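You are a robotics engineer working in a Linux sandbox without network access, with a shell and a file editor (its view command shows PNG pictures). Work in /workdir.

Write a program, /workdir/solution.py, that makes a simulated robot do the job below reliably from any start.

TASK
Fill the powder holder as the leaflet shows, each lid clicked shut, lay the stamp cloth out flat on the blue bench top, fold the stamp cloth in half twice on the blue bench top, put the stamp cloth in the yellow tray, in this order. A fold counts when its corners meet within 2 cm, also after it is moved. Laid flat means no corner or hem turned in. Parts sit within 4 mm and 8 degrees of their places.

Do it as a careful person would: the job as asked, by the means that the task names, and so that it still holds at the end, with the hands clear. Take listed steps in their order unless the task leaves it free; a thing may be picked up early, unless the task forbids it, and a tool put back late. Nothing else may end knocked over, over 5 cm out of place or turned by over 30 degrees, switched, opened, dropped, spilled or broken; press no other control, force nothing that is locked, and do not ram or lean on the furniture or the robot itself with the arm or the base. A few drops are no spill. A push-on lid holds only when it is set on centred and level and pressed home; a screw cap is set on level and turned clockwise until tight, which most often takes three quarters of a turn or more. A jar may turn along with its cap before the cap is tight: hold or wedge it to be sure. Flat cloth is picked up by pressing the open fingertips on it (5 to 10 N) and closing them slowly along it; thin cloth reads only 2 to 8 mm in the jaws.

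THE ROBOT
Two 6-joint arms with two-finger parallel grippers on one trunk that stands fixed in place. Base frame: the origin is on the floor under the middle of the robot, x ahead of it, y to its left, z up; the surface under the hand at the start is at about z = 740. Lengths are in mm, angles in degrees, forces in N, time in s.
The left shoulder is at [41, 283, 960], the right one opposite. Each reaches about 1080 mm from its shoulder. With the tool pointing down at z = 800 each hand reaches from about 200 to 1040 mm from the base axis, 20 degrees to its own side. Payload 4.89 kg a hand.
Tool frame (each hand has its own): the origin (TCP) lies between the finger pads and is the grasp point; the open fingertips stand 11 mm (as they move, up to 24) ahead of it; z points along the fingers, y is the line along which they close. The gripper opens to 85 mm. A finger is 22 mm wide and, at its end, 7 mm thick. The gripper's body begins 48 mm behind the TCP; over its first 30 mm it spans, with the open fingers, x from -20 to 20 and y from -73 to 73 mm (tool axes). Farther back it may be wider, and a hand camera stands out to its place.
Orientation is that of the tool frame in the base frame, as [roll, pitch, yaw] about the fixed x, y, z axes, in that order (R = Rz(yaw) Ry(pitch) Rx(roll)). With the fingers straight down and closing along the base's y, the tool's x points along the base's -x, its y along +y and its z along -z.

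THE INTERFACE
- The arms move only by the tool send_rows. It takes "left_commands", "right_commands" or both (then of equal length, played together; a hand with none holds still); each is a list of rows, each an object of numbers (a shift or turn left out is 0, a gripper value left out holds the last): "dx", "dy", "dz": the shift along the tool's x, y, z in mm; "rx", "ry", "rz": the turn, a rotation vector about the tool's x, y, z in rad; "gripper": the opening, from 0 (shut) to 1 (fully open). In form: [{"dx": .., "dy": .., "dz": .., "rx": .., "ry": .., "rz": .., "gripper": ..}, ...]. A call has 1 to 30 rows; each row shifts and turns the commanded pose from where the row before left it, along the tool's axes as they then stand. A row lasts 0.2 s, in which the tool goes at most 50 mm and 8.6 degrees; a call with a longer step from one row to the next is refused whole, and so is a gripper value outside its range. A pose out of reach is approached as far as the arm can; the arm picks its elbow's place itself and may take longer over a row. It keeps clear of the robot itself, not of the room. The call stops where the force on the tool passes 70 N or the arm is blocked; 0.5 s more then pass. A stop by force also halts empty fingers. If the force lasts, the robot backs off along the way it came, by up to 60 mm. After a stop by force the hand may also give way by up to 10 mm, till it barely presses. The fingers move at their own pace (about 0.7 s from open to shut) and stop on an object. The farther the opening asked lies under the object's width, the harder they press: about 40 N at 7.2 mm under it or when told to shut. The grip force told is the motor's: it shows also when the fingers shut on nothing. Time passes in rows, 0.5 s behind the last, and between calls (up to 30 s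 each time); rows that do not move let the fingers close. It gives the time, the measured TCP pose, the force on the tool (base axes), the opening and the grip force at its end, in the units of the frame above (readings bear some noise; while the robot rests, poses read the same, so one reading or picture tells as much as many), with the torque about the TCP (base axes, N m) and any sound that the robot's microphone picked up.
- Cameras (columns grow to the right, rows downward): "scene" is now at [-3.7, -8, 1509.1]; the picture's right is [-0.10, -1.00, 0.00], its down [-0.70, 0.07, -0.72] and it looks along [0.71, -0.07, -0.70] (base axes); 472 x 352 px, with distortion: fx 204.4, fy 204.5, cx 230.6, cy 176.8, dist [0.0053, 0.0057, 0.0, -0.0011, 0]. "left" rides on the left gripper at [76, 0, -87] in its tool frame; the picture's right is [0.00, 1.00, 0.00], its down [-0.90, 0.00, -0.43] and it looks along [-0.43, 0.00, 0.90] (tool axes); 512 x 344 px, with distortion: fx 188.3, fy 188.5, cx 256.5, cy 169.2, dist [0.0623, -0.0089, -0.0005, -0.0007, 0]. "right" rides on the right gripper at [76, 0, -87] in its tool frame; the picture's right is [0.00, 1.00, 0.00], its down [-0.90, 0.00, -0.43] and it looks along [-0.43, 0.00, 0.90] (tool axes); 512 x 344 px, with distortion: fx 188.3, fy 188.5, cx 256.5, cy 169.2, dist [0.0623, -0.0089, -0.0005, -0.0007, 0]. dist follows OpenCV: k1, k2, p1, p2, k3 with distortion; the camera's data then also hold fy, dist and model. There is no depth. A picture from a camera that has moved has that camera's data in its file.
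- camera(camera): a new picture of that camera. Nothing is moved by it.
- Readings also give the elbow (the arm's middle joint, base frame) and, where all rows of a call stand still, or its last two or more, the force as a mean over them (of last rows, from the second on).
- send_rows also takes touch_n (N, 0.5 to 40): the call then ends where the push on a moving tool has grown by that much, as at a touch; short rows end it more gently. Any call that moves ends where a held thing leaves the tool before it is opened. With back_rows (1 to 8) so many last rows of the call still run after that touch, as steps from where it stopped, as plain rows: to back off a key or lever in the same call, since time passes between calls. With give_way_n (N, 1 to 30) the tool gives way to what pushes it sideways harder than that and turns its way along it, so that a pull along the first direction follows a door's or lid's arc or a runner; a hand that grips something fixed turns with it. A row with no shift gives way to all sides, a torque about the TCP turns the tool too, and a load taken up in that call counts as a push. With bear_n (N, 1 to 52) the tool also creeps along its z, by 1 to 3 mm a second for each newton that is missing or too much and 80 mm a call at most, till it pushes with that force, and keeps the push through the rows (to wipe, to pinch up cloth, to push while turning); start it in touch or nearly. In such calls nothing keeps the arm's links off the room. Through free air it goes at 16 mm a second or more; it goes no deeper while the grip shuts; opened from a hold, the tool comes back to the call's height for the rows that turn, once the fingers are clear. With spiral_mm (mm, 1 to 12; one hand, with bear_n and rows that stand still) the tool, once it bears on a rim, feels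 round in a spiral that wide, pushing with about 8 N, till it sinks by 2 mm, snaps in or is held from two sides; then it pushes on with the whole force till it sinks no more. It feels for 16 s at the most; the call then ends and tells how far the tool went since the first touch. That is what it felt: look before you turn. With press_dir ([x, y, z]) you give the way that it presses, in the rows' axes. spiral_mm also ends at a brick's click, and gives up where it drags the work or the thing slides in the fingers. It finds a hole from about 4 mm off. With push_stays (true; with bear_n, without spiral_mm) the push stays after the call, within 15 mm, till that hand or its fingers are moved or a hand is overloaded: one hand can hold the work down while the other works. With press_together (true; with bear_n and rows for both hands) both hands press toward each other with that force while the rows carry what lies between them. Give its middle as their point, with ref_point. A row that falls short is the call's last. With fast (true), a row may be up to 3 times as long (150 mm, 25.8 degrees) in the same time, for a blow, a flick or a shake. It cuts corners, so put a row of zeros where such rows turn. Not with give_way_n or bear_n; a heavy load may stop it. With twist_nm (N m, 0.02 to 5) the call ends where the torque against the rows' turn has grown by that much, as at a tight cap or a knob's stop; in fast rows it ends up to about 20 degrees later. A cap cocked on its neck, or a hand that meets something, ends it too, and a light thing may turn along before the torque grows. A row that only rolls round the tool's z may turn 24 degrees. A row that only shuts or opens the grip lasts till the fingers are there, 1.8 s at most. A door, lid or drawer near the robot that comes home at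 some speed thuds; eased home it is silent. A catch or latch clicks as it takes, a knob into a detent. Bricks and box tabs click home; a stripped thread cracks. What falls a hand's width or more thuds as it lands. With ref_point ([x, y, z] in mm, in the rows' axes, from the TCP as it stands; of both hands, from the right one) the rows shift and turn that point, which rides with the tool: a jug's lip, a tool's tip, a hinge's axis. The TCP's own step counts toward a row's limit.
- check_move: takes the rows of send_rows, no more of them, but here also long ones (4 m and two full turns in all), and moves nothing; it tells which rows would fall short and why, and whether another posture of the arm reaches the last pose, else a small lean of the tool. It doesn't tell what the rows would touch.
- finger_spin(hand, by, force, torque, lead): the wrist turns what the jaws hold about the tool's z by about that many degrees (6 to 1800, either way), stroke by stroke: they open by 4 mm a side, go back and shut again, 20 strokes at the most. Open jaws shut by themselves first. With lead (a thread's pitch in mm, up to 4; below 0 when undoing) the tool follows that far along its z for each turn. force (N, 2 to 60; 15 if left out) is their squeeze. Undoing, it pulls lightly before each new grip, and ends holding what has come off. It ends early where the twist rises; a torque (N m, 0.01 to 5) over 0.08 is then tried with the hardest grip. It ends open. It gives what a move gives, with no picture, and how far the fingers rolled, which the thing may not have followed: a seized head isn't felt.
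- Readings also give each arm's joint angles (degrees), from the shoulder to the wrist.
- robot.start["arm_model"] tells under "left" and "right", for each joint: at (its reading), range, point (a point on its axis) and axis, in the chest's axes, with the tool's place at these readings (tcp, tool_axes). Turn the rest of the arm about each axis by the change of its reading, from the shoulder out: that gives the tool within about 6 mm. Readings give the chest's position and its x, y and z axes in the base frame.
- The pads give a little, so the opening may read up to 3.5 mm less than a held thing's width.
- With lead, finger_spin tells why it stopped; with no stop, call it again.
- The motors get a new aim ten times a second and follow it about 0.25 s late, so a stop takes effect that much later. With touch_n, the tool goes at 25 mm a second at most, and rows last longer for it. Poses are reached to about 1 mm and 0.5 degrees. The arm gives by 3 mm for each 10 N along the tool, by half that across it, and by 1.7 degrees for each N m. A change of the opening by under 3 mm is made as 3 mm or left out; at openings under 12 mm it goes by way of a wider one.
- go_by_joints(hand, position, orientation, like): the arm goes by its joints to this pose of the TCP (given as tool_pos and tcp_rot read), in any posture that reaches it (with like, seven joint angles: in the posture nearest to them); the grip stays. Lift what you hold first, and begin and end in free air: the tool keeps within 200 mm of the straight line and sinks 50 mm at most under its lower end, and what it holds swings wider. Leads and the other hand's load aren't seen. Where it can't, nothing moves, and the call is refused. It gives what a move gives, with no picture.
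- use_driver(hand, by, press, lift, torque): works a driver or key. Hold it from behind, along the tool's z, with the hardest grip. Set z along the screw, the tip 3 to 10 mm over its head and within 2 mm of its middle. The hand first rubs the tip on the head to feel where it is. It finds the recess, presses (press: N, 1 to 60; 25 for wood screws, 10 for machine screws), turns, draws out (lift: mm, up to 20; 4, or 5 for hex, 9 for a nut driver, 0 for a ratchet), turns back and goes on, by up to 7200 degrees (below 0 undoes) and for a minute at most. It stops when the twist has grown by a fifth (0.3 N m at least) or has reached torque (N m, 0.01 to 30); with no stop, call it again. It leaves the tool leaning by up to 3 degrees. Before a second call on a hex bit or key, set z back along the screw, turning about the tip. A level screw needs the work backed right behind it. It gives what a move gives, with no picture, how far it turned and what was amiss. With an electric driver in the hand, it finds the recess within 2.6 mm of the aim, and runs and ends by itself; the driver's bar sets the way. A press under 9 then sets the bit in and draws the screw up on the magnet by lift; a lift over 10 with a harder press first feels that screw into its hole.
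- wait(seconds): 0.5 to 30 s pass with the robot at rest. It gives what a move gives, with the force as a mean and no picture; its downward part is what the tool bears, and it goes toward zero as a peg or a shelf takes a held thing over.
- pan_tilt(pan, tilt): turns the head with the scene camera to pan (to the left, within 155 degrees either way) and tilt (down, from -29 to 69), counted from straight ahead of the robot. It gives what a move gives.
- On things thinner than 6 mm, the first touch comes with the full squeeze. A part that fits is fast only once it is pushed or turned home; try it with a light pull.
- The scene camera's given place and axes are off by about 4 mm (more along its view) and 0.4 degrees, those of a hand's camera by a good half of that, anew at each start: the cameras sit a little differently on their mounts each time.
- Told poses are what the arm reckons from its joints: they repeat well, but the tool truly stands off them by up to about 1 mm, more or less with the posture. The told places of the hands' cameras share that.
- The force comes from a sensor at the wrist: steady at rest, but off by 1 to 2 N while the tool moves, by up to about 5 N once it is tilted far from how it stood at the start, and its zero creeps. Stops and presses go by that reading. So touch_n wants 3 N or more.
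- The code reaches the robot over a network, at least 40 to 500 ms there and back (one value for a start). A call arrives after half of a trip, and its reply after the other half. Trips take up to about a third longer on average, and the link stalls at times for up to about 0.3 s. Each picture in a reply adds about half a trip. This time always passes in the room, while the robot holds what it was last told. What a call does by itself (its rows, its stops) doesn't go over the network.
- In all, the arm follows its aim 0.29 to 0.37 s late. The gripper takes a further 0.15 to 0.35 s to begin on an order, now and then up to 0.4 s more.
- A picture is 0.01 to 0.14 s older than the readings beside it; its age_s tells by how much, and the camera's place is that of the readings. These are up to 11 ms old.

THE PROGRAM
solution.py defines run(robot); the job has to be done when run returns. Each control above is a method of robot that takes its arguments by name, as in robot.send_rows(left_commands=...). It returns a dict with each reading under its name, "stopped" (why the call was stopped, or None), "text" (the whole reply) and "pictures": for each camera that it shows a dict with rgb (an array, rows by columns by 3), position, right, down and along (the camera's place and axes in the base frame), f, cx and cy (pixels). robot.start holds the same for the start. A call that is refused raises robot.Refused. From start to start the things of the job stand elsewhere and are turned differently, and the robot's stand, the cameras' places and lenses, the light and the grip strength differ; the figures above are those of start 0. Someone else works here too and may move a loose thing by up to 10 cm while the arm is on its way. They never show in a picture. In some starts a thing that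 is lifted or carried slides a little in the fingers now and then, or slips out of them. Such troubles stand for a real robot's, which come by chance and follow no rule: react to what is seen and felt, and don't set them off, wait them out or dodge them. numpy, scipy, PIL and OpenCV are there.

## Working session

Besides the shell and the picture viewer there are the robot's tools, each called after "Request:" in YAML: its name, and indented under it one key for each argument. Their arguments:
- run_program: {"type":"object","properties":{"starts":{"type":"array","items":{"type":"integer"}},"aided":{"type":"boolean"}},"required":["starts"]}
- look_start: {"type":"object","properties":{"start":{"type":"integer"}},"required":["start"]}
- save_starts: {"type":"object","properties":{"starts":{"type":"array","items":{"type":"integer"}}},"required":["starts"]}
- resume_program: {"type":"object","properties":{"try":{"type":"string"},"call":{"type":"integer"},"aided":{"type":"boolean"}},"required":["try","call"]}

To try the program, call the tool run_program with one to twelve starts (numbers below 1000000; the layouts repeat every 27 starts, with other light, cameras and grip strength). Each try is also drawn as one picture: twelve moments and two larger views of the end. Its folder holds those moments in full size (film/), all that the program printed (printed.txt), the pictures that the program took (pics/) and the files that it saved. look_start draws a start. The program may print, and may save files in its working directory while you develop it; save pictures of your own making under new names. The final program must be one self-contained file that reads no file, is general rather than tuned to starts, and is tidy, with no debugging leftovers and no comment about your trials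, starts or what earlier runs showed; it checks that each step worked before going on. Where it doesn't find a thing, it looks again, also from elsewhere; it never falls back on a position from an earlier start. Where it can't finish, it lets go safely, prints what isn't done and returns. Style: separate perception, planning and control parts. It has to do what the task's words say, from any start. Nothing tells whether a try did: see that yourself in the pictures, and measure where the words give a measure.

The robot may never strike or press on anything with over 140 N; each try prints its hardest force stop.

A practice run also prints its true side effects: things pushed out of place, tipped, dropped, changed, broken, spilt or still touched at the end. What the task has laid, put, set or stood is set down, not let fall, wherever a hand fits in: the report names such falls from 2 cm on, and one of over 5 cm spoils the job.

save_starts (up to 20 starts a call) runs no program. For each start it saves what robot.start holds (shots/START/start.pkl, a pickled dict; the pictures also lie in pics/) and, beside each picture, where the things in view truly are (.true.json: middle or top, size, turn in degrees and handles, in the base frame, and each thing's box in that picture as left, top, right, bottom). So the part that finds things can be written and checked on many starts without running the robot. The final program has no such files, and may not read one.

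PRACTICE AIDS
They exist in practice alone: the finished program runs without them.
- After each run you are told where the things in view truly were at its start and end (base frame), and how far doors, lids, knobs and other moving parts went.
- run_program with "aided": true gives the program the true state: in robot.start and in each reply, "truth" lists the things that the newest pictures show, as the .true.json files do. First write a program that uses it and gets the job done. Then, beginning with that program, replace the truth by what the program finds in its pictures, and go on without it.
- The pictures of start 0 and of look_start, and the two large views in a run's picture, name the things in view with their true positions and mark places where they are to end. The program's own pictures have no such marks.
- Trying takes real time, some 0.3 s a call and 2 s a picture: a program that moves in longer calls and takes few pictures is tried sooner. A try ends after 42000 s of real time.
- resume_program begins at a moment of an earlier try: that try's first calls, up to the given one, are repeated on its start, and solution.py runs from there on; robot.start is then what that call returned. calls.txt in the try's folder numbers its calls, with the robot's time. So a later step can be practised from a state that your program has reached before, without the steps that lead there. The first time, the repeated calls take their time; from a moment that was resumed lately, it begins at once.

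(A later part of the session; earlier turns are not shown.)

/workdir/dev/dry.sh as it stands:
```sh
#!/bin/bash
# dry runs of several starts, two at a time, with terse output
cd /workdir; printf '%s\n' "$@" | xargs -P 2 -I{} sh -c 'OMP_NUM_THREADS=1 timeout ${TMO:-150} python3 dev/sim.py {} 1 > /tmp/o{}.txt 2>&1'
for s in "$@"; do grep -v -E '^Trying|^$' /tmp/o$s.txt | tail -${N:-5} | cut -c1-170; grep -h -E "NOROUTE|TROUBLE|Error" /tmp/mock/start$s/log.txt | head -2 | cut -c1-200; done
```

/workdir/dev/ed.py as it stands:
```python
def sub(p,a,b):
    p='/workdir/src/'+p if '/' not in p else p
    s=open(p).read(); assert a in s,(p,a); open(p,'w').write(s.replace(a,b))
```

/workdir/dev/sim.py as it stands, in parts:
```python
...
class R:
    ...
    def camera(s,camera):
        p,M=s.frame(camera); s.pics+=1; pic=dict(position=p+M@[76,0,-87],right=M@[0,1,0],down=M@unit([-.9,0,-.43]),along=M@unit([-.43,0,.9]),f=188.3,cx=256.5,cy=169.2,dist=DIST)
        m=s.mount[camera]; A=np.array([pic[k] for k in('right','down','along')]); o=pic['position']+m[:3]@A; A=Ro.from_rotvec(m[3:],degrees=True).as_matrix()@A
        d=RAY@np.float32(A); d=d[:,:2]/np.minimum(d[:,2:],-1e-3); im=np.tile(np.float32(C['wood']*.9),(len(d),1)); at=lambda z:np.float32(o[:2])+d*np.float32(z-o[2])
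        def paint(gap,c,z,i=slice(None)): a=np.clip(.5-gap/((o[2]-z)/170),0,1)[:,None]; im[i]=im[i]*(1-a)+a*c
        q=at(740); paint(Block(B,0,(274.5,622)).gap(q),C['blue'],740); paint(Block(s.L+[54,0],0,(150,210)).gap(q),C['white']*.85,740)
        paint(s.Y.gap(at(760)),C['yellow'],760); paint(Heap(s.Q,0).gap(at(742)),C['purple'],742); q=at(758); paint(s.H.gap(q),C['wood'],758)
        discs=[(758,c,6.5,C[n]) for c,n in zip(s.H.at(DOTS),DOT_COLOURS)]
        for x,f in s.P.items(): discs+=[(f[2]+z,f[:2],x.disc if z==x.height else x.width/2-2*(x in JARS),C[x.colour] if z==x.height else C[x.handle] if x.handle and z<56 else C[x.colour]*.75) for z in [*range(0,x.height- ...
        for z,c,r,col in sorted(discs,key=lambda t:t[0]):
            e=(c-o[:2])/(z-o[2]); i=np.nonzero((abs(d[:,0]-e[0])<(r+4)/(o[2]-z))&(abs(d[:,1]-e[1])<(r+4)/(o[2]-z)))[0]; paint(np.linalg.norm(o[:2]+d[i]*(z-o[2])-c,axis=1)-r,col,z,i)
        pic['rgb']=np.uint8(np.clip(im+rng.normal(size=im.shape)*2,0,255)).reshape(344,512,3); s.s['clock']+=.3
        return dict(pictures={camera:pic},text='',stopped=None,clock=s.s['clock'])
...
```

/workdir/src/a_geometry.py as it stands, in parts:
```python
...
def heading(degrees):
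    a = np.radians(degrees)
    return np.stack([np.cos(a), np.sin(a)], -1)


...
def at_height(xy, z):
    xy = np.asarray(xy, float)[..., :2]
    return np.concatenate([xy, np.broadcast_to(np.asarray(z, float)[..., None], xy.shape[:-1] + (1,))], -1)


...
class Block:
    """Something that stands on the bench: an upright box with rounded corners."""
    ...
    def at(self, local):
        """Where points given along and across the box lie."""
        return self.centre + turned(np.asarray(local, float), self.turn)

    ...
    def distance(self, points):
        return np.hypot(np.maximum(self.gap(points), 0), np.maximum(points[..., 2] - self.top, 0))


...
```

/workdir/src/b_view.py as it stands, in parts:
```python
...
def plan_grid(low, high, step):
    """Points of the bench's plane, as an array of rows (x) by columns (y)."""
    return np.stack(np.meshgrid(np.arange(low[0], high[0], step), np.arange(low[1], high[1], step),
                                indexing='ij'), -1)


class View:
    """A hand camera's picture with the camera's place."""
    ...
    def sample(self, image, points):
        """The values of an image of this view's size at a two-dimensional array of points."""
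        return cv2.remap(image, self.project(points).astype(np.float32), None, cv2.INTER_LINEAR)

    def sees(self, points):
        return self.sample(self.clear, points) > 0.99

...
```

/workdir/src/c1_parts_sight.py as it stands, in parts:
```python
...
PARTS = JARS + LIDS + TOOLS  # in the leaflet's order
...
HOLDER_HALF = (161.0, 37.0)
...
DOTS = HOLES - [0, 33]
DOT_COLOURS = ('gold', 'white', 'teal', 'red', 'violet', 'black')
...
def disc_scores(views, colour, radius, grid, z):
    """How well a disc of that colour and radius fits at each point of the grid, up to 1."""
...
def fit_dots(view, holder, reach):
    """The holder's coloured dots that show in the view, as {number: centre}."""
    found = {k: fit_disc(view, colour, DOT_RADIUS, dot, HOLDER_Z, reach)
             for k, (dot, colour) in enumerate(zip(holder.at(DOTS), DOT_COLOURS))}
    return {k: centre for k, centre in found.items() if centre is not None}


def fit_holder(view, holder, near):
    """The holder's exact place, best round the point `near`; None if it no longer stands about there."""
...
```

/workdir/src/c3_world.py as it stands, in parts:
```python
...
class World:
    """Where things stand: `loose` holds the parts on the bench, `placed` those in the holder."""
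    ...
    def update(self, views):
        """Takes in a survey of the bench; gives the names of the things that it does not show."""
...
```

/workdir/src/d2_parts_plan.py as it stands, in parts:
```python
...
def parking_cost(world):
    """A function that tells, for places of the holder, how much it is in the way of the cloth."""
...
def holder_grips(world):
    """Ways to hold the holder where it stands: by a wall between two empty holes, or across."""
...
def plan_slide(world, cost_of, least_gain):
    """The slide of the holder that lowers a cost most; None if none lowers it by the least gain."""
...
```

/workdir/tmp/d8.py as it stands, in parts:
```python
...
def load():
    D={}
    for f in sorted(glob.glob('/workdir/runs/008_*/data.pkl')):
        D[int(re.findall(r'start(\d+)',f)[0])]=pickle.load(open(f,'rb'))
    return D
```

```bash
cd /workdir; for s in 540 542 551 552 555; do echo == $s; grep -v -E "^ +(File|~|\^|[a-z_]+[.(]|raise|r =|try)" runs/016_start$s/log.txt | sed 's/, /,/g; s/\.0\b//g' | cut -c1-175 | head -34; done
```

```text
== 540
survey [] pic 6 front 605.5 worst 5
mount right [-0.35,0.39,-1.32,0.02,-0.1,-0.26]
holder [904,-69] -104 [1.3,1.1] cost 2.6 t 125
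mount left [-1.5,1.59,1.68,-0.36,-0.32,-0.05]
   ! 166.3 stopped in row 1 (left hand): the force on the tool changed by as much as was asked; the commanded pose now li []
172 champagne jar l20 err[0.1,0.9] w42 T[0.4,-0.2,-0.3] seen [-0.1,0.6]
   ! 195.6 stopped in row 1 (left hand): the force on the tool changed by as much as was asked; the commanded pose now li []
201 white jar l20 err[0.4,0.6] w42 T[0,0.2,0.9] seen [0.1,0.4]
   ! 222.8 stopped in row 1 (left hand): the force on the tool changed by as much as was asked; the commanded pose now li []
228 teal jar l20 err[0.5,2.4] w41.6 T[-0.4,0.3,-0.3] seen [0.8,0.4]
   ! 250.9 stopped in row 1 (left hand): the force on the tool changed by as much as was asked; the commanded pose now li []
256 ruby jar l28 err[0.1,1.2] w41.6 T[0.3,-0.6,0.2] seen [-0.5,1.8]
   ! 280.4 stopped in row 1 (left hand): the force on the tool changed by as much as was asked; the commanded pose now li []
   ! 310.1 stopped in row 1 (left hand): the force on the tool changed by as much as was asked; the commanded pose now li []
315 gold lid l20 err[0.4,0.6] w44.3 T[-0.4,-0.4,2.4] B22[2.4,5.3,2.1] <> seen [0.8,1] pressed snap
   ! 337.8 stopped in row 1 (left hand): the force on the tool changed by as much as was asked; the commanded pose now li []
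   ! 367.8 stopped in row 1 (left hand): the force on the tool changed by as much as was asked; the commanded pose now li []
372 white lid l20 err[0.6,0.9] w44.3 T[0.5,0.2,8.1] B22[6,-2.3,2] <> seen [0,-1] pressed snap
   ! 395 stopped in row 1 (left hand): the force on the tool changed by as much as was asked; the commanded pose now li []
   ! 425.1 stopped in row 1 (left hand): the force on the tool changed by as much as was asked; the commanded pose now li []
429 teal lid l28 err[0.5,1.2] w44.1 T[-0.1,0.3,9.3] B22[2.6,5.9,2.4] <> seen [0.9,1] pressed snap
   ! 452.5 stopped in row 1 (left hand): the force on the tool changed by as much as was asked; the commanded pose now li []
   ! 468.3 stopped in row 1 (left hand): the force on the tool changed by as much as was asked; the commanded pose now li []
472 red lid l28 err[0.8,1.1] w44.3 T[-0.3,0.2,8.5] B22[0.1,-0.8,1.9] seen [0.5,-0.3] pressed snap
   ! 495.8 stopped in row 1 (right hand): the force on the tool changed by as much as was asked; the commanded pose now l []
502 dabber r10 err[-1.4,3] w21.6 T[-0.2,-0.2,-0.4] seen [-0.8,0.3]
   ! 522 stopped in row 1 (left hand): the force on the tool changed by as much as was asked; the commanded pose now li []
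526 brush l-0 err[0.1,0.3] w27.5
   ! 552.4 stopped in row 1 (right hand): the force on the tool changed by as much as was asked; the commanded pose now l []
560 brush r10 err[-1.1,1.6] w28.8 T[0.2,0.1,0] seen [-1.5,0.4]
   ! 569.5 stopped in row 1 (right hand): the force on the tool changed by as much as was asked; the commanded pose now l []
   TROUBLE ('something is in the way of the fingers',)  pic 54
survey [] pic 60 front 605.5 worst 0
holder [1034,-153] -106 [1,1.2] cost 0.1 t 630
== 542
survey [] pic 6 front 600.5 worst 8
mount right [0.25,0.8,-1.67,0.2,-0.21,0.57]
holder [886,-69] 84 [-2.5,0.7] cost 0.8 t 45
   ! 65.3 stopped in row 1 (right hand): the force on the tool changed by as much as was asked; the commanded pose now l []
70 champagne jar r-0 err[-1.6,-1.7] w41.6 T[0.3,-0.2,0.5] seen [-0.6,-0.4]
mount left [1.47,0.51,-3.42,-0.61,-0.17,0.47]
   ! 104.2 stopped in row 1 (left hand): the force on the tool changed by as much as was asked; the commanded pose now li []
109 white jar l20 err[-2.1,-0.6] w42 T[0.2,-0.2,0.3] seen [-1,-0.8]
   ! 127.6 stopped in row 1 (left hand): the force on the tool changed by as much as was asked; the commanded pose now li []
151 teal jar l20 err[-2.5,0.3] w42 T[-0,-0.2,12] B10[2.1,5.5,0.2] <> seen [0.2,0.8]
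   ! 167.4 stopped in row 1 (left hand): the force on the tool changed by as much as was asked; the commanded pose now li []
191 ruby jar l20 err[-2.7,1] w41.6 T[0.3,-0.7,12.2] B10[2.3,5.8,-0.6] <> seen [-0.2,0.5]
   ! 212.1 stopped in row 1 (right hand): the force on the tool changed by as much as was asked; the commanded pose now l []
   ! 239.8 stopped in row 1 (right hand): the force on the tool changed by as much as was asked; the commanded pose now l []
243 gold lid r-0 err[-1.4,-0.5] w44 T[0.2,0.1,1.3] B22[5.6,-2.4,0.9] <> seen [1.2,-2.3] pressed snap
   ! 261.2 stopped in row 1 (left hand): the force on the tool changed by as much as was asked; the commanded pose now li []
   TROUBLE ('the holder is not where it was',) white lid l20 err[-2.2,-0.2] w44.4 T[0.5,-0.1,6.8] B22[5.4,-2.6,1.7] <> pic 34
survey [] pic 40 front 600.5 worst 11
   ! 315.5 stopped in row 1 (left hand): the force on the tool changed by as much as was asked; the commanded pose now li []
   ! 328.7 stopped in row 1 (left hand): the force on the tool changed by as much as was asked; the commanded pose now li []
332 teal lid l20 err[-0.1,-0.7] w44 T[0.5,-0.3,7.8] B22[2,0.4,1.3] seen [0,1.1] pressed snap
   ! 347 stopped in row 1 (left hand): the force on the tool changed by as much as was asked; the commanded pose now li []
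356 red lid l20 err[-2.3,-0.5] w44.4 T[-0.1,-0.4,7.6] B22[-0.4,1.9,-0.1]* seen [-0.9,1.5]
   ! 376 stopped in row 1 (left hand): the force on the tool changed by as much as was asked; the commanded pose now li []
386 dabber l20 err[-2.5,0.8] w21.6 T[-0.3,0.2,12.4] B10[-2,1.1,-0.4] seen [-1.2,-0.4]
   ! 401.1 stopped in row 1 (left hand): the force on the tool changed by as much as was asked; the commanded pose now li []
   TROUBLE ('the brush is not in its place',) brush l10 err[-3.1,-1.1] w29.3 T[0.9,-0.2,11.8] B10[5.5,-3.1,-0.3] <> seen None pic 52
survey ['brush'] pic 58 front 600.5 worst 0
survey ['brush'] pic 66 front 600.5 worst 0
   TROUBLE ('the brush is not to be found',)  pic 66
Traceback (most recent call last):
<run_path>.Trouble: the brush is not in its place

During handling of the above exception,another exception occurred:
== 551
survey [] pic 6 front 650.5 worst 8
mount right [0.16,-0.68,-2.91,0.14,-0.02,0.36]
holder [936,-107] 99 [-0.9,-0.3] cost 4.5 t 76
   ! 98.8 stopped in row 1 (right hand): the force on the tool changed by as much as was asked; the commanded pose now l []
104 champagne jar r10 err[-0.9,-1] w42 T[0.3,0.3,-0.4] seen [-0.3,-0.9]
   TROUBLE ('the holder is not where it was',)  pic 21
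survey [] pic 27 front 650.5 worst 8
   TROUBLE ('the holder is not where it was',)  pic 31
survey [] pic 37 front 650.5 worst 8
   TROUBLE ('the holder is not where it was',)  pic 41
survey [] pic 47 front 650.5 worst 8
   TROUBLE ('the holder is not where it was',)  pic 51
survey [] pic 57 front 650.5 worst 8
   TROUBLE ('the holder is not where it was',)  pic 61
survey [] pic 67 front 650.5 worst 8
   TROUBLE ('the holder is not where it was',)  pic 71
survey [] pic 77 front 650.5 worst 8
   TROUBLE (Trouble('the holder is not where it was'),)  pic 77
Traceback (most recent call last):
<run_path>.Trouble: the holder is not where it was

During handling of the above exception,another exception occurred:

Traceback (most recent call last):
<run_path>.Trouble: the holder is not where it was

END real 794.5
== 552
survey [] pic 6 front 600.5 worst 7
mount right [2.39,-0.7,3.54,0.32,-0,0.42]
holder [935,-88] 59 [-0.7,1.9] cost 2.5 t 56
   ! 78.4 stopped in row 1 (right hand): the force on the tool changed by as much as was asked; the commanded pose now l []
101 champagne jar r-0 err[-1.4,0.6] w41.6 T[0.8,-0.2,11.5] B10[6.7,-2.4,-0.1] <> seen [-0.6,0.4]
   ! 120.5 stopped in row 1 (right hand): the force on the tool changed by as much as was asked; the commanded pose now l []
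125 white jar r28 err[-0.6,0.4] w41.6 T[0.3,-0.6,-0.4] seen [-1,-1.1]
   ! 141.4 stopped in row 1 (right hand): the force on the tool changed by as much as was asked; the commanded pose now l []
164 teal jar r20 err[-1.2,0.9] w41.6 T[-0,-0.2,10.8] B10[1.8,5.8,-0.6] <> seen [1,-0]
   ! 185.5 stopped in row 1 (right hand): the force on the tool changed by as much as was asked; the commanded pose now l []
190 ruby jar r20 err[0.4,0.4] w42 T[0.5,0.2,-0.2] seen [-0.2,-0.3]
   ! 210.8 stopped in row 1 (right hand): the force on the tool changed by as much as was asked; the commanded pose now l []
   ! 238.7 stopped in row 1 (right hand): the force on the tool changed by as much as was asked; the commanded pose now l []
242 gold lid r10 err[0,0.5] w43.9 T[-0.3,0.2,6.4] B22[5.2,-2.3,1.7] <> seen [0.3,-1.3] pressed snap
mount left [-1.29,3.12,-1.01,0.01,-0.02,0.02]
   ! 275.8 stopped in row 1 (left hand): the force on the tool changed by as much as was asked; the commanded pose now li []
   ! 303.3 stopped in row 1 (left hand): the force on the tool changed by as much as was asked; the commanded pose now li []
307 white lid l28 err[0.9,-1.1] w43.9 T[0,-0,1] B22[5.7,-0.9,0.6] <> seen [-0.1,-1.1] pressed snap
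   ! 325.1 stopped in row 1 (left hand): the force on the tool changed by as much as was asked; the commanded pose now li []
   ! 353.1 stopped in row 1 (left hand): the force on the tool changed by as much as was asked; the commanded pose now li []
356 teal lid l35 err[1.4,-1.1] w43.9 T[0.8,-0.2,1.4] B22[2.6,5.1,1.2] <> seen [1,0.4] pressed snap
   ! 375.9 stopped in row 1 (right hand): the force on the tool changed by as much as was asked; the commanded pose now l []
   ! 403.8 stopped in row 1 (right hand): the force on the tool changed by as much as was asked; the commanded pose now l []
407 red lid r28 err[0.3,0.5] w44.5 T[-0.1,-0.5,6.4] B22[4.6,-2.5,1.6] <> seen [0.6,-1.4] pressed snap
   ! 424.6 stopped in row 1 (right hand): the force on the tool changed by as much as was asked; the commanded pose now l []
449 dabber r35 err[0.3,0.9] w21.6 T[0.9,-0.7,11.5] B10[5.6,-2.6,0.2] <> seen [-1.8,-1.8]
holder [908,-74] 76 [-0.9,1.5] cost 0 t 472
   TROUBLE ('the brush is out of reach',)  pic 45
survey [] pic 51 front 600.5 worst 4
   ! 504.5 stopped in row 1 (left hand): the force on the tool changed by as much as was asked; the commanded pose now li []
   TROUBLE ('the brush is not in its place',) brush l20 err[0.6,-1] w29.2 T[0.3,-0,0] seen None pic 54
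survey [] pic 60 front 600.5 worst 555
   TROUBLE ('the brush is not where it was',)  pic 61
survey [] pic 67 front 600.5 worst 555
== 555
survey [] pic 6 front 595.5 worst 10
mount right [0.88,1.49,4.3,0.38,0.13,0.05]
holder [942,-130] 127 [-1.5,1.3] cost 2.9 t 67
   ! 93.8 stopped in row 1 (right hand): the force on the tool changed by as much as was asked; the commanded pose now l []
100 champagne jar r20 err[-0.5,1.1] w42.2 T[-0.2,-0.2,-0.1] seen [-1.2,0.7]
   ! 126.5 stopped in row 1 (right hand): the force on the tool changed by as much as was asked; the commanded pose now l []
151 white jar r20 err[-0.6,1.4] w42.2 T[-0.4,0.1,11.3] B10[4.6,-3.2,-0.2] <> seen [-1.1,-0.8]
   ! 175.3 stopped in row 1 (right hand): the force on the tool changed by as much as was asked; the commanded pose now l []
200 teal jar r20 err[-0.7,2.2] w41.5 T[-0,-0.1,11] B10[1.9,4.7,-0.5] <> seen [0.6,-0.1]
mount left [-0.45,1.88,-6.51,-0.08,0.09,0.1]
   ! 241 stopped in row 1 (left hand): the force on the tool changed by as much as was asked; the commanded pose now li []
246 ruby jar l28 err[-0,1.8] w41.5 T[0.1,0.3,-0.1] seen [-1.5,2]
   ! 264.9 stopped in row 1 (left hand): the force on the tool changed by as much as was asked; the commanded pose now li []
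268 gold lid l-0 err[-0.3,2.2] w43.9
   ! 294.2 stopped in row 1 (right hand): the force on the tool changed by as much as was asked; the commanded pose now l []
   TROUBLE ('the holder is not where it was',) gold lid r20 err[-0.8,1.5] w43.9 T[-0.1,0.1,8.6] B22[1.9,-0,2.7] pic 32
survey [] pic 38 front 595.5 worst 6
   TROUBLE ('the fingers missed',)  pic 39
survey [] pic 45 front 595.5 worst 6
   ! 378.8 stopped in row 1 (right hand): the force on the tool changed by as much as was asked; the commanded pose now l []
387 white lid r20 err[-0.8,1.7] w43.9 T[0.4,-0.8,6.6] B22[0.4,-0.3,0.2]* seen [0.5,0.8]
   ! 410.5 stopped in row 1 (right hand): the force on the tool changed by as much as was asked; the commanded pose now l []
420 teal lid r20 err[1,1.5] w44.5 T[-0.2,-0,7.2] B22[1.2,-0.8,0.1]* seen [-0.1,0.8]
   ! 443.1 stopped in row 1 (left hand): the force on the tool changed by as much as was asked; the commanded pose now li []
   ! 472.5 stopped in row 1 (left hand): the force on the tool changed by as much as was asked; the commanded pose now li []
476 red lid l28 err[1.3,1.9] w44.5 T[0.3,0.1,2.4] B22[2.9,5.6,2] <> seen [0.7,1] pressed snap
   ! 500.2 stopped in row 1 (right hand): the force on the tool changed by as much as was asked; the commanded pose now l []
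   TROUBLE ('the holder is not where it was',) dabber r20 err[-1.4,2] w21.8 T[0.4,0.5,0.1] pic 57
survey [] pic 63 front 595.5 worst 5
   ! 544.9 stopped in row 1 (left hand): the force on the tool changed by as much as was asked; the commanded pose now li []
   TROUBLE ('the brush is not in its place',) brush l10 err[1,1.3] w29.2 T[-0.1,0.7,0] seen None pic 66
survey ['brush'] pic 72 front 595.5 worst 0
survey ['brush'] pic 80 front 595.5 worst 0
   TROUBLE ('the brush is not to be found',)  pic 80
```

```bash
cd /workdir; for s in 541 543 544 546 556 561 565; do echo == $s; grep -E "TROUBLE|^   ! |^survey|^holder" runs/016_start$s/log.txt | grep -v "changed by as much" | sed 's/, /,/g; s/\.0\b//g' | cut -c1-200 | tail -n +3; done
cat > tmp/v.py <<'EOF'
import sys,pickle,cv2,numpy as np
ims=[]
for a in sys.argv[2:]:
    r,s,k=a.split(':'); p=pickle.load(open(f'/workdir/runs/{r}_start{s}/pic_{int(k):03d}.pkl','rb')); im=np.ascontiguousarray(p['pic']['rgb'][...,::-1]); cv2.putText(im,a,(5,15),0,.5,(255,255,255),1); ims.append(im)
c=int(sys.argv[1]); ims+=[ims[0]*0]*(-len(ims)%c)
cv2.imwrite('/workdir/tmp/a.png',np.vstack([np.hstack(ims[i:i+c]) for i in range(0,len(ims),c)]))
EOF
python3 tmp/v.py 3 016:542:34 016:555:32 016:555:57 016:542:52 016:552:54 016:551:18 016:551:19 016:551:20 016:551:21
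```

```text
== 541
holder [1019,-231] -103 [2.8,1.1] cost 0 t 408
== 543
   TROUBLE ('the holder does not slide',)  pic 11
survey [] pic 17 front 600.5 worst 5
holder [775,23] -1 [0.4,0.8] cost 0 t 109
holder [1027,-170] -106 [0.2,-1.1] cost 0 t 551
== 544
holder [1056,-417] -62 [1.1,0.1] cost 0.1 t 529
== 546
   TROUBLE ('the champagne jar is not where it was',)  pic 19
survey [] pic 25 front 650.5 worst 7
holder [934,-25] -90 [3,0.3] cost 2.5 t 519
== 556
   ! 324.3 stopped in row 9 (left hand): the held thing left the tool; the commanded pose is now the measured one []
   TROUBLE ('the hand was stopped on its way',) teal lid l20 err[0.9,0.4] w43.9 pic 35
survey [] pic 41 front 600.5 worst 4
holder [1028,-119] -100 [1.5,1.2] cost 0 t 493
== 561
   TROUBLE ('the holder is not where it was',) gold lid r10 err[0.7,-2.1] w44.4 T[0.2,0,2.1] B22[5.7,-2.3,2] <> pic 31
survey [] pic 37 front 605.5 worst 6
holder [1022,-177] 113 [-1.2,-1] cost 1 t 447
== 565
holder [1005,-68] -74 [-0.5,-0.6] cost 0.9 t 455
```

View /workdir/tmp/a.png

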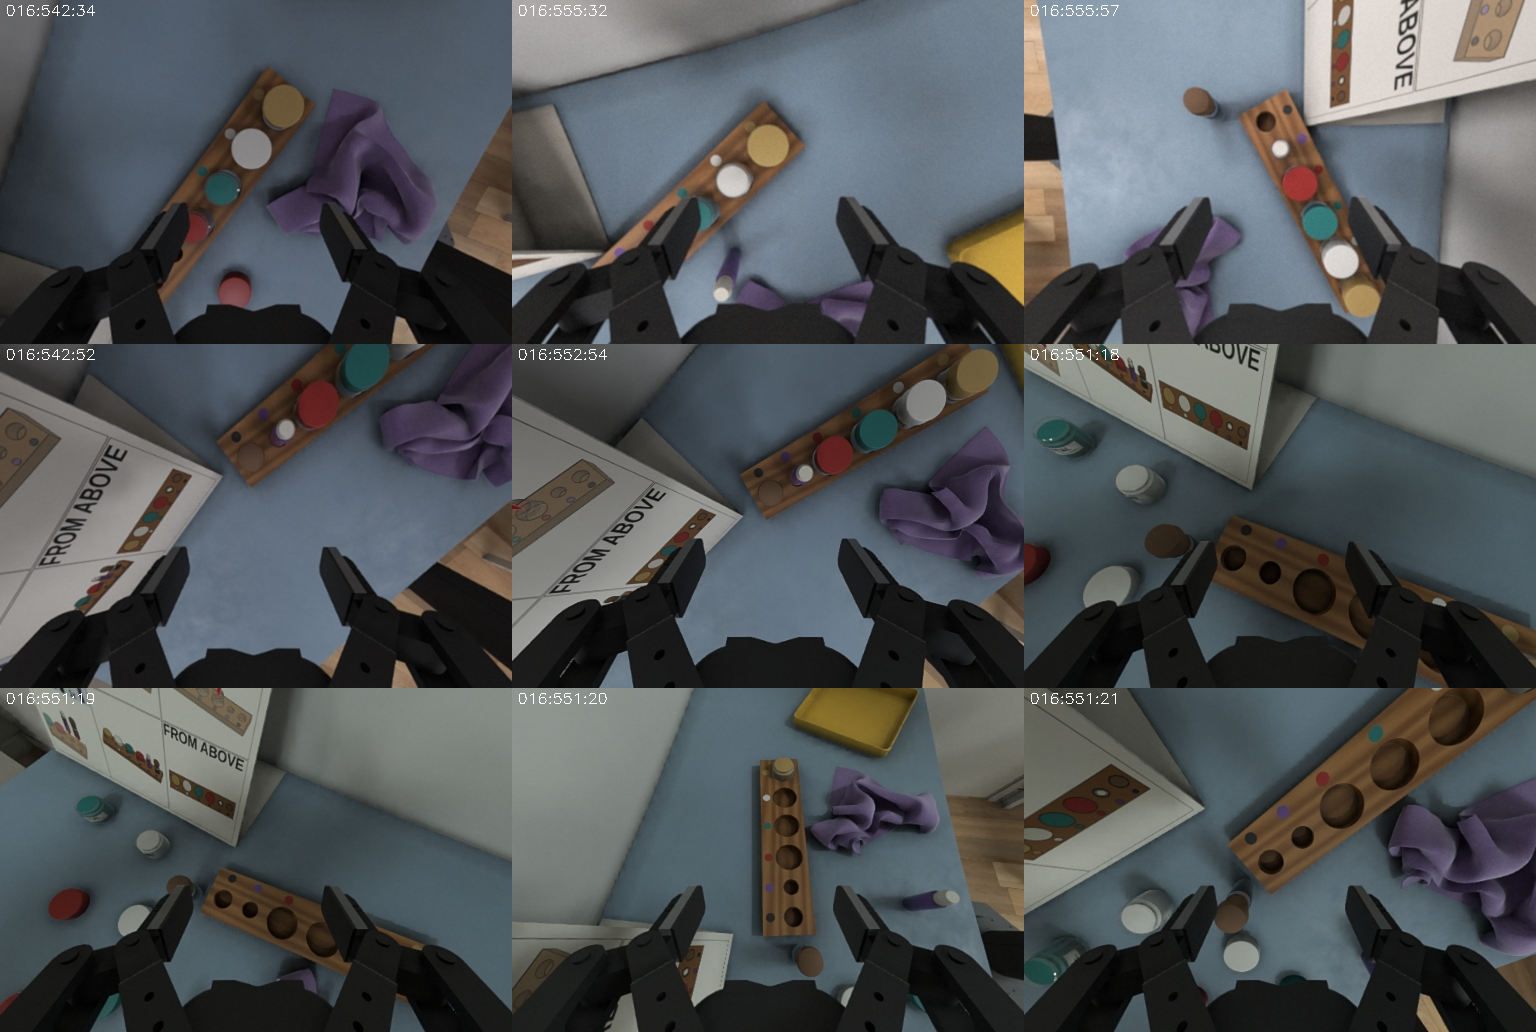

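```bash
cd /workdir; cat > tmp/q.py <<'EOF'
import sys,glob,pickle,json
for f in sorted(glob.glob('/workdir/src/*.py')): exec(compile(open(f).read(),f,'exec'))
def pics(pat):
    for f in sorted(glob.glob(f'/workdir/runs/{pat}/pic_*.pkl')):
        p=pickle.load(open(f,'rb')); p['id']=f.split('/')[-2][-3:]+':'+f[-7:-4]; yield p
def view(p): return View(p['pic'],p['cast'],p['mount'])
def hold(p):
    t=p['truth'].get('powder holder'); return t and Block(t['centre'],758,HOLDER_HALF,t['yaw'])
EOF
cat > tmp/q1.py <<'EOF'
exec(open('/workdir/tmp/q.py').read())
S=collections.defaultdict(list); tiles=collections.defaultdict(list)
for p in pics('016_*'):
    h=hold(p)
    if not h or p['pic']['position'][2]>1040: continue
    v=view(p); D=h.at(DOTS); found=fit_dots(v,h,13)
    occ=[Block(t['centre'],t['centre'][2]+(36 if 'brush' in n or 'dabber' in n else 7 if 'lid' in n else 17),radius=23 if 'jar' in n else 14) for n,t in p['truth'].items() if 'jar' in n or 'brush' in n or 'dabber' in n]
    for k in range(6):
        ring=at_height(D[k]+heading(np.arange(0,360,45))*9,758)
        if not v.sees(ring[None]).all() or np.linalg.norm(v.origin-ring[0])>300: continue
        ray=np.linspace(at_height(D[k],758),v.origin,40)
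        if any(b.distance(ray).min()<=0 for b in occ): continue
        g=plan_grid(D[k]-24,D[k]+24,1.); sc=disc_scores([v],DOT_COLOURS[k],6.5,g,758)[14:-14,14:-14].max()
        S[k].append((k in found,sc))
        if k not in found: tiles[k].append(cv2.putText(cv2.resize(np.uint8(np.clip(v.sample(v.rgb,at_height(g,758))*1.5,0,255))[...,::-1],(80,80)),'%.2f'%sc,(1,10),0,.35,(255,255,255)))
for k in range(6): a=np.array(S[k]); print(DOT_COLOURS[k],len(a),a[:,0].mean().round(2),'lowscore',(a[:,1]<.4).mean().round(2),np.percentile(a[:,1],[10,50]).round(2))
rows=[]
for k in range(6): t=tiles[k][::max(1,len(tiles[k])//16)][:16]; rows.append(np.hstack(t+[np.zeros((80,80,3),np.uint8)]*(16-len(t))))
cv2.imwrite('/workdir/tmp/a.png',np.vstack(rows))
EOF
python3 tmp/q1.py
```

```text
gold 194 0.86 lowscore 0.08 [0.48 0.86]
white 254 0.94 lowscore 0.05 [0.66 0.94]
teal 295 1.0 lowscore 0.0 [0.67 0.81]
red 299 0.98 lowscore 0.02 [0.53 0.71]
violet 269 0.98 lowscore 0.02 [0.77 0.86]
black 218 0.44 lowscore 0.53 [0.23 0.39]
```

View /workdir/tmp/a.png

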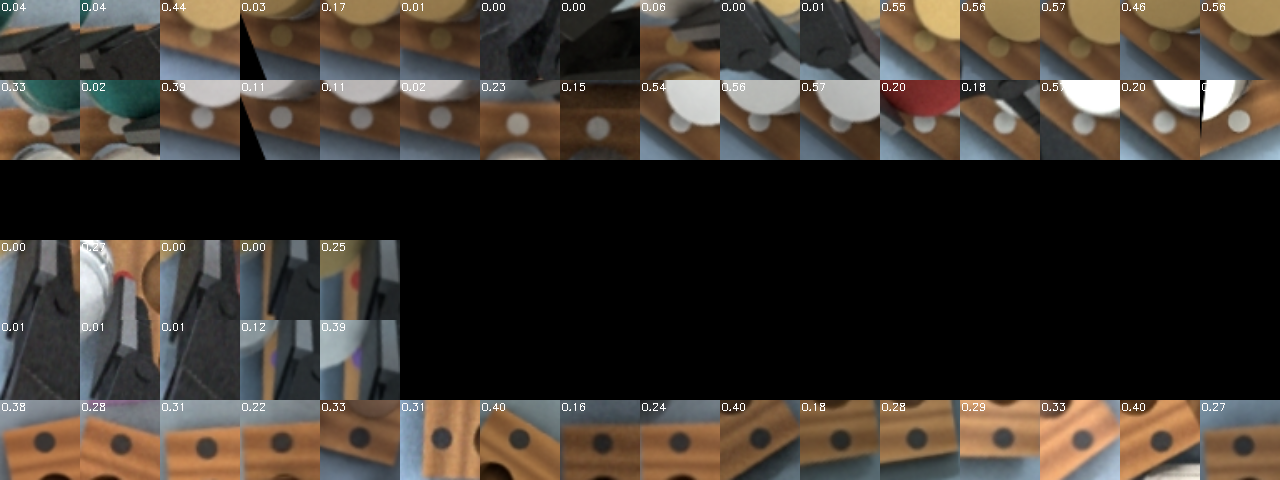

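```bash
cd /workdir; cat > tmp/q2.py <<'EOF'
exec(open('/workdir/tmp/q.py').read())
S=collections.defaultdict(list)
for p in pics('016_*'):
    h=hold(p)
    if not h or p['pic']['position'][2]>1040 or p['mount'] is None: continue
    v=view(p); f=fit_holder(v,h,h.centre)
    if f is None: continue
    D=f.at(DOTS)
    for k in range(6):
        ring=at_height(D[k]+heading(np.arange(0,360,45))*3,758)[None]
        if v.sees(ring).all() and np.linalg.norm(v.origin-ring[0,0])<260: S[DOT_COLOURS[k]].append(v.sample(v.colour,ring)[0].mean(0))
    ring=at_height(f.at([[u,-27] for u in(-100,-43,15,70,115)]),758)[None]; S['wood']+=list(v.sample(v.colour,ring)[v.sees(ring)])
    t=p['truth'].get('powder brush')
    if t:
        ring=at_height(t['centre'][:2]+heading(np.arange(0,360,45))*6,t['centre'][2]+36)[None]
        if v.sees(ring).all() and t['centre'][2]<783: S['brush'].append(v.sample(v.colour,ring)[0].mean(0))
for k,a in S.items(): print(k,len(a),np.percentile(a,[12,50,88],axis=0).T.round(2).tolist())
EOF
python3 tmp/q2.py
```

```text
white 203 [[0.13, 0.14, 0.14], [-0.13, -0.12, -0.11], [0.05, 0.28, 0.42]]
teal 223 [[-0.6, -0.56, -0.48], [-0.13, -0.11, -0.11], [-0.72, -0.5, -0.35]]
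red 191 [[0.98, 1.04, 1.08], [-0.17, -0.15, -0.13], [-0.83, -0.65, -0.5]]
violet 170 [[0.37, 0.39, 0.4], [0.37, 0.4, 0.42], [-0.43, -0.3, -0.18]]
wood 1156 [[0.43, 0.46, 0.48], [-0.52, -0.46, -0.4], [-0.61, -0.4, -0.24]]
black 112 [[0.12, 0.15, 0.17], [-0.11, -0.09, -0.07], [-1.15, -1.0, -0.84]]
gold 127 [[0.28, 0.3, 0.31], [-0.52, -0.5, -0.46], [-0.4, -0.16, -0.03]]
brush 59 [[0.36, 0.37, 0.37], [-0.32, -0.31, -0.3], [-0.59, -0.48, -0.41]]
```

```bash
cd /workdir; grep -h -E "^   ! " runs/016_start543/log.txt | grep -v "changed by as much" | cut -c1-260; grep -B2 -A1 "something is" runs/016_start540/log.txt | cut -c1-100 | tail -3; tail -22 runs/016_start540/calls.txt | cut -c1-150 | head -9
cat > tmp/q3.py <<'EOF'
exec(open('/workdir/tmp/q.py').read())
P=list(pics('016_start546')); w=World(); w.update([view(p) for p in P[:6]]); w.loose={}; w.placed=list(PARTS); w.holder=Block((934,-25),758,HOLDER_HALF,-90)
print(w.bench, w.heap.centre, [ (round(g[0],2),g[1],g[2],g[4].round().tolist()) for g in holder_grips(w)[:5]], len(holder_grips(w)))
print([b.centre.round().tolist()+b.half.round().tolist() for b in w.leaflet[:2]])
s=plan_slide(w,parking_cost(w),0.25); print(s and (s.goal.centre,s.goal.turn))
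EOF
python3 tmp/q3.py; python3 tmp/v.py 3 016:546:19 016:543:11 016:540:54
```

```text
   ! 61.3 stopped in row 30 (right hand): the held thing left the tool; the commanded pose is now the measured one []
   ! 569.5 stopped in row 1 (right hand): the force on the tool changed by as much as was asked; the
   TROUBLE ('something is in the way of the fingers',)  pic 54
survey [] pic 60 front 605.5 worst 0
267 592.2 s send_rows
268 592.6 s camera
269 594.9 s send_rows
270 596.2 s send_rows
271 598.0 s send_rows
272 600.4 s send_rows
273 603.6 s send_rows
274 605.8 s send_rows
275 607.4 s send_rows
[[ 645. -795.]
 [1190.  440.]] [ 783.58822782 -282.48156623] [(np.float64(0.2), 'right', 85.0, [934.0, -45.0, 762.0, -90.0, -28.0, 0.0]), (np.float64(0.36), 'right', 85.0, [934.0, -166.0, 762.0, -90.0, -35.0, 0.0]), (np.float64(0.36), 'right', 85.0, [934.0, -166.0, 762.0, 90.0, 35.0, 0.0]), (np.float64(0.43), 'right', 85.0, [934.0, -168.0, 762.0, -90.0, -44.0, 0.0]), (np.float64(0.49), 'right', 85.0, [934.0, -151.0, 762.0, -90.0, -52.0, 0.0])] 5
[[1088.0, 215.0, 100.0, 212.0], [1107.0, 215.0, 100.0, 212.0]]
None
```

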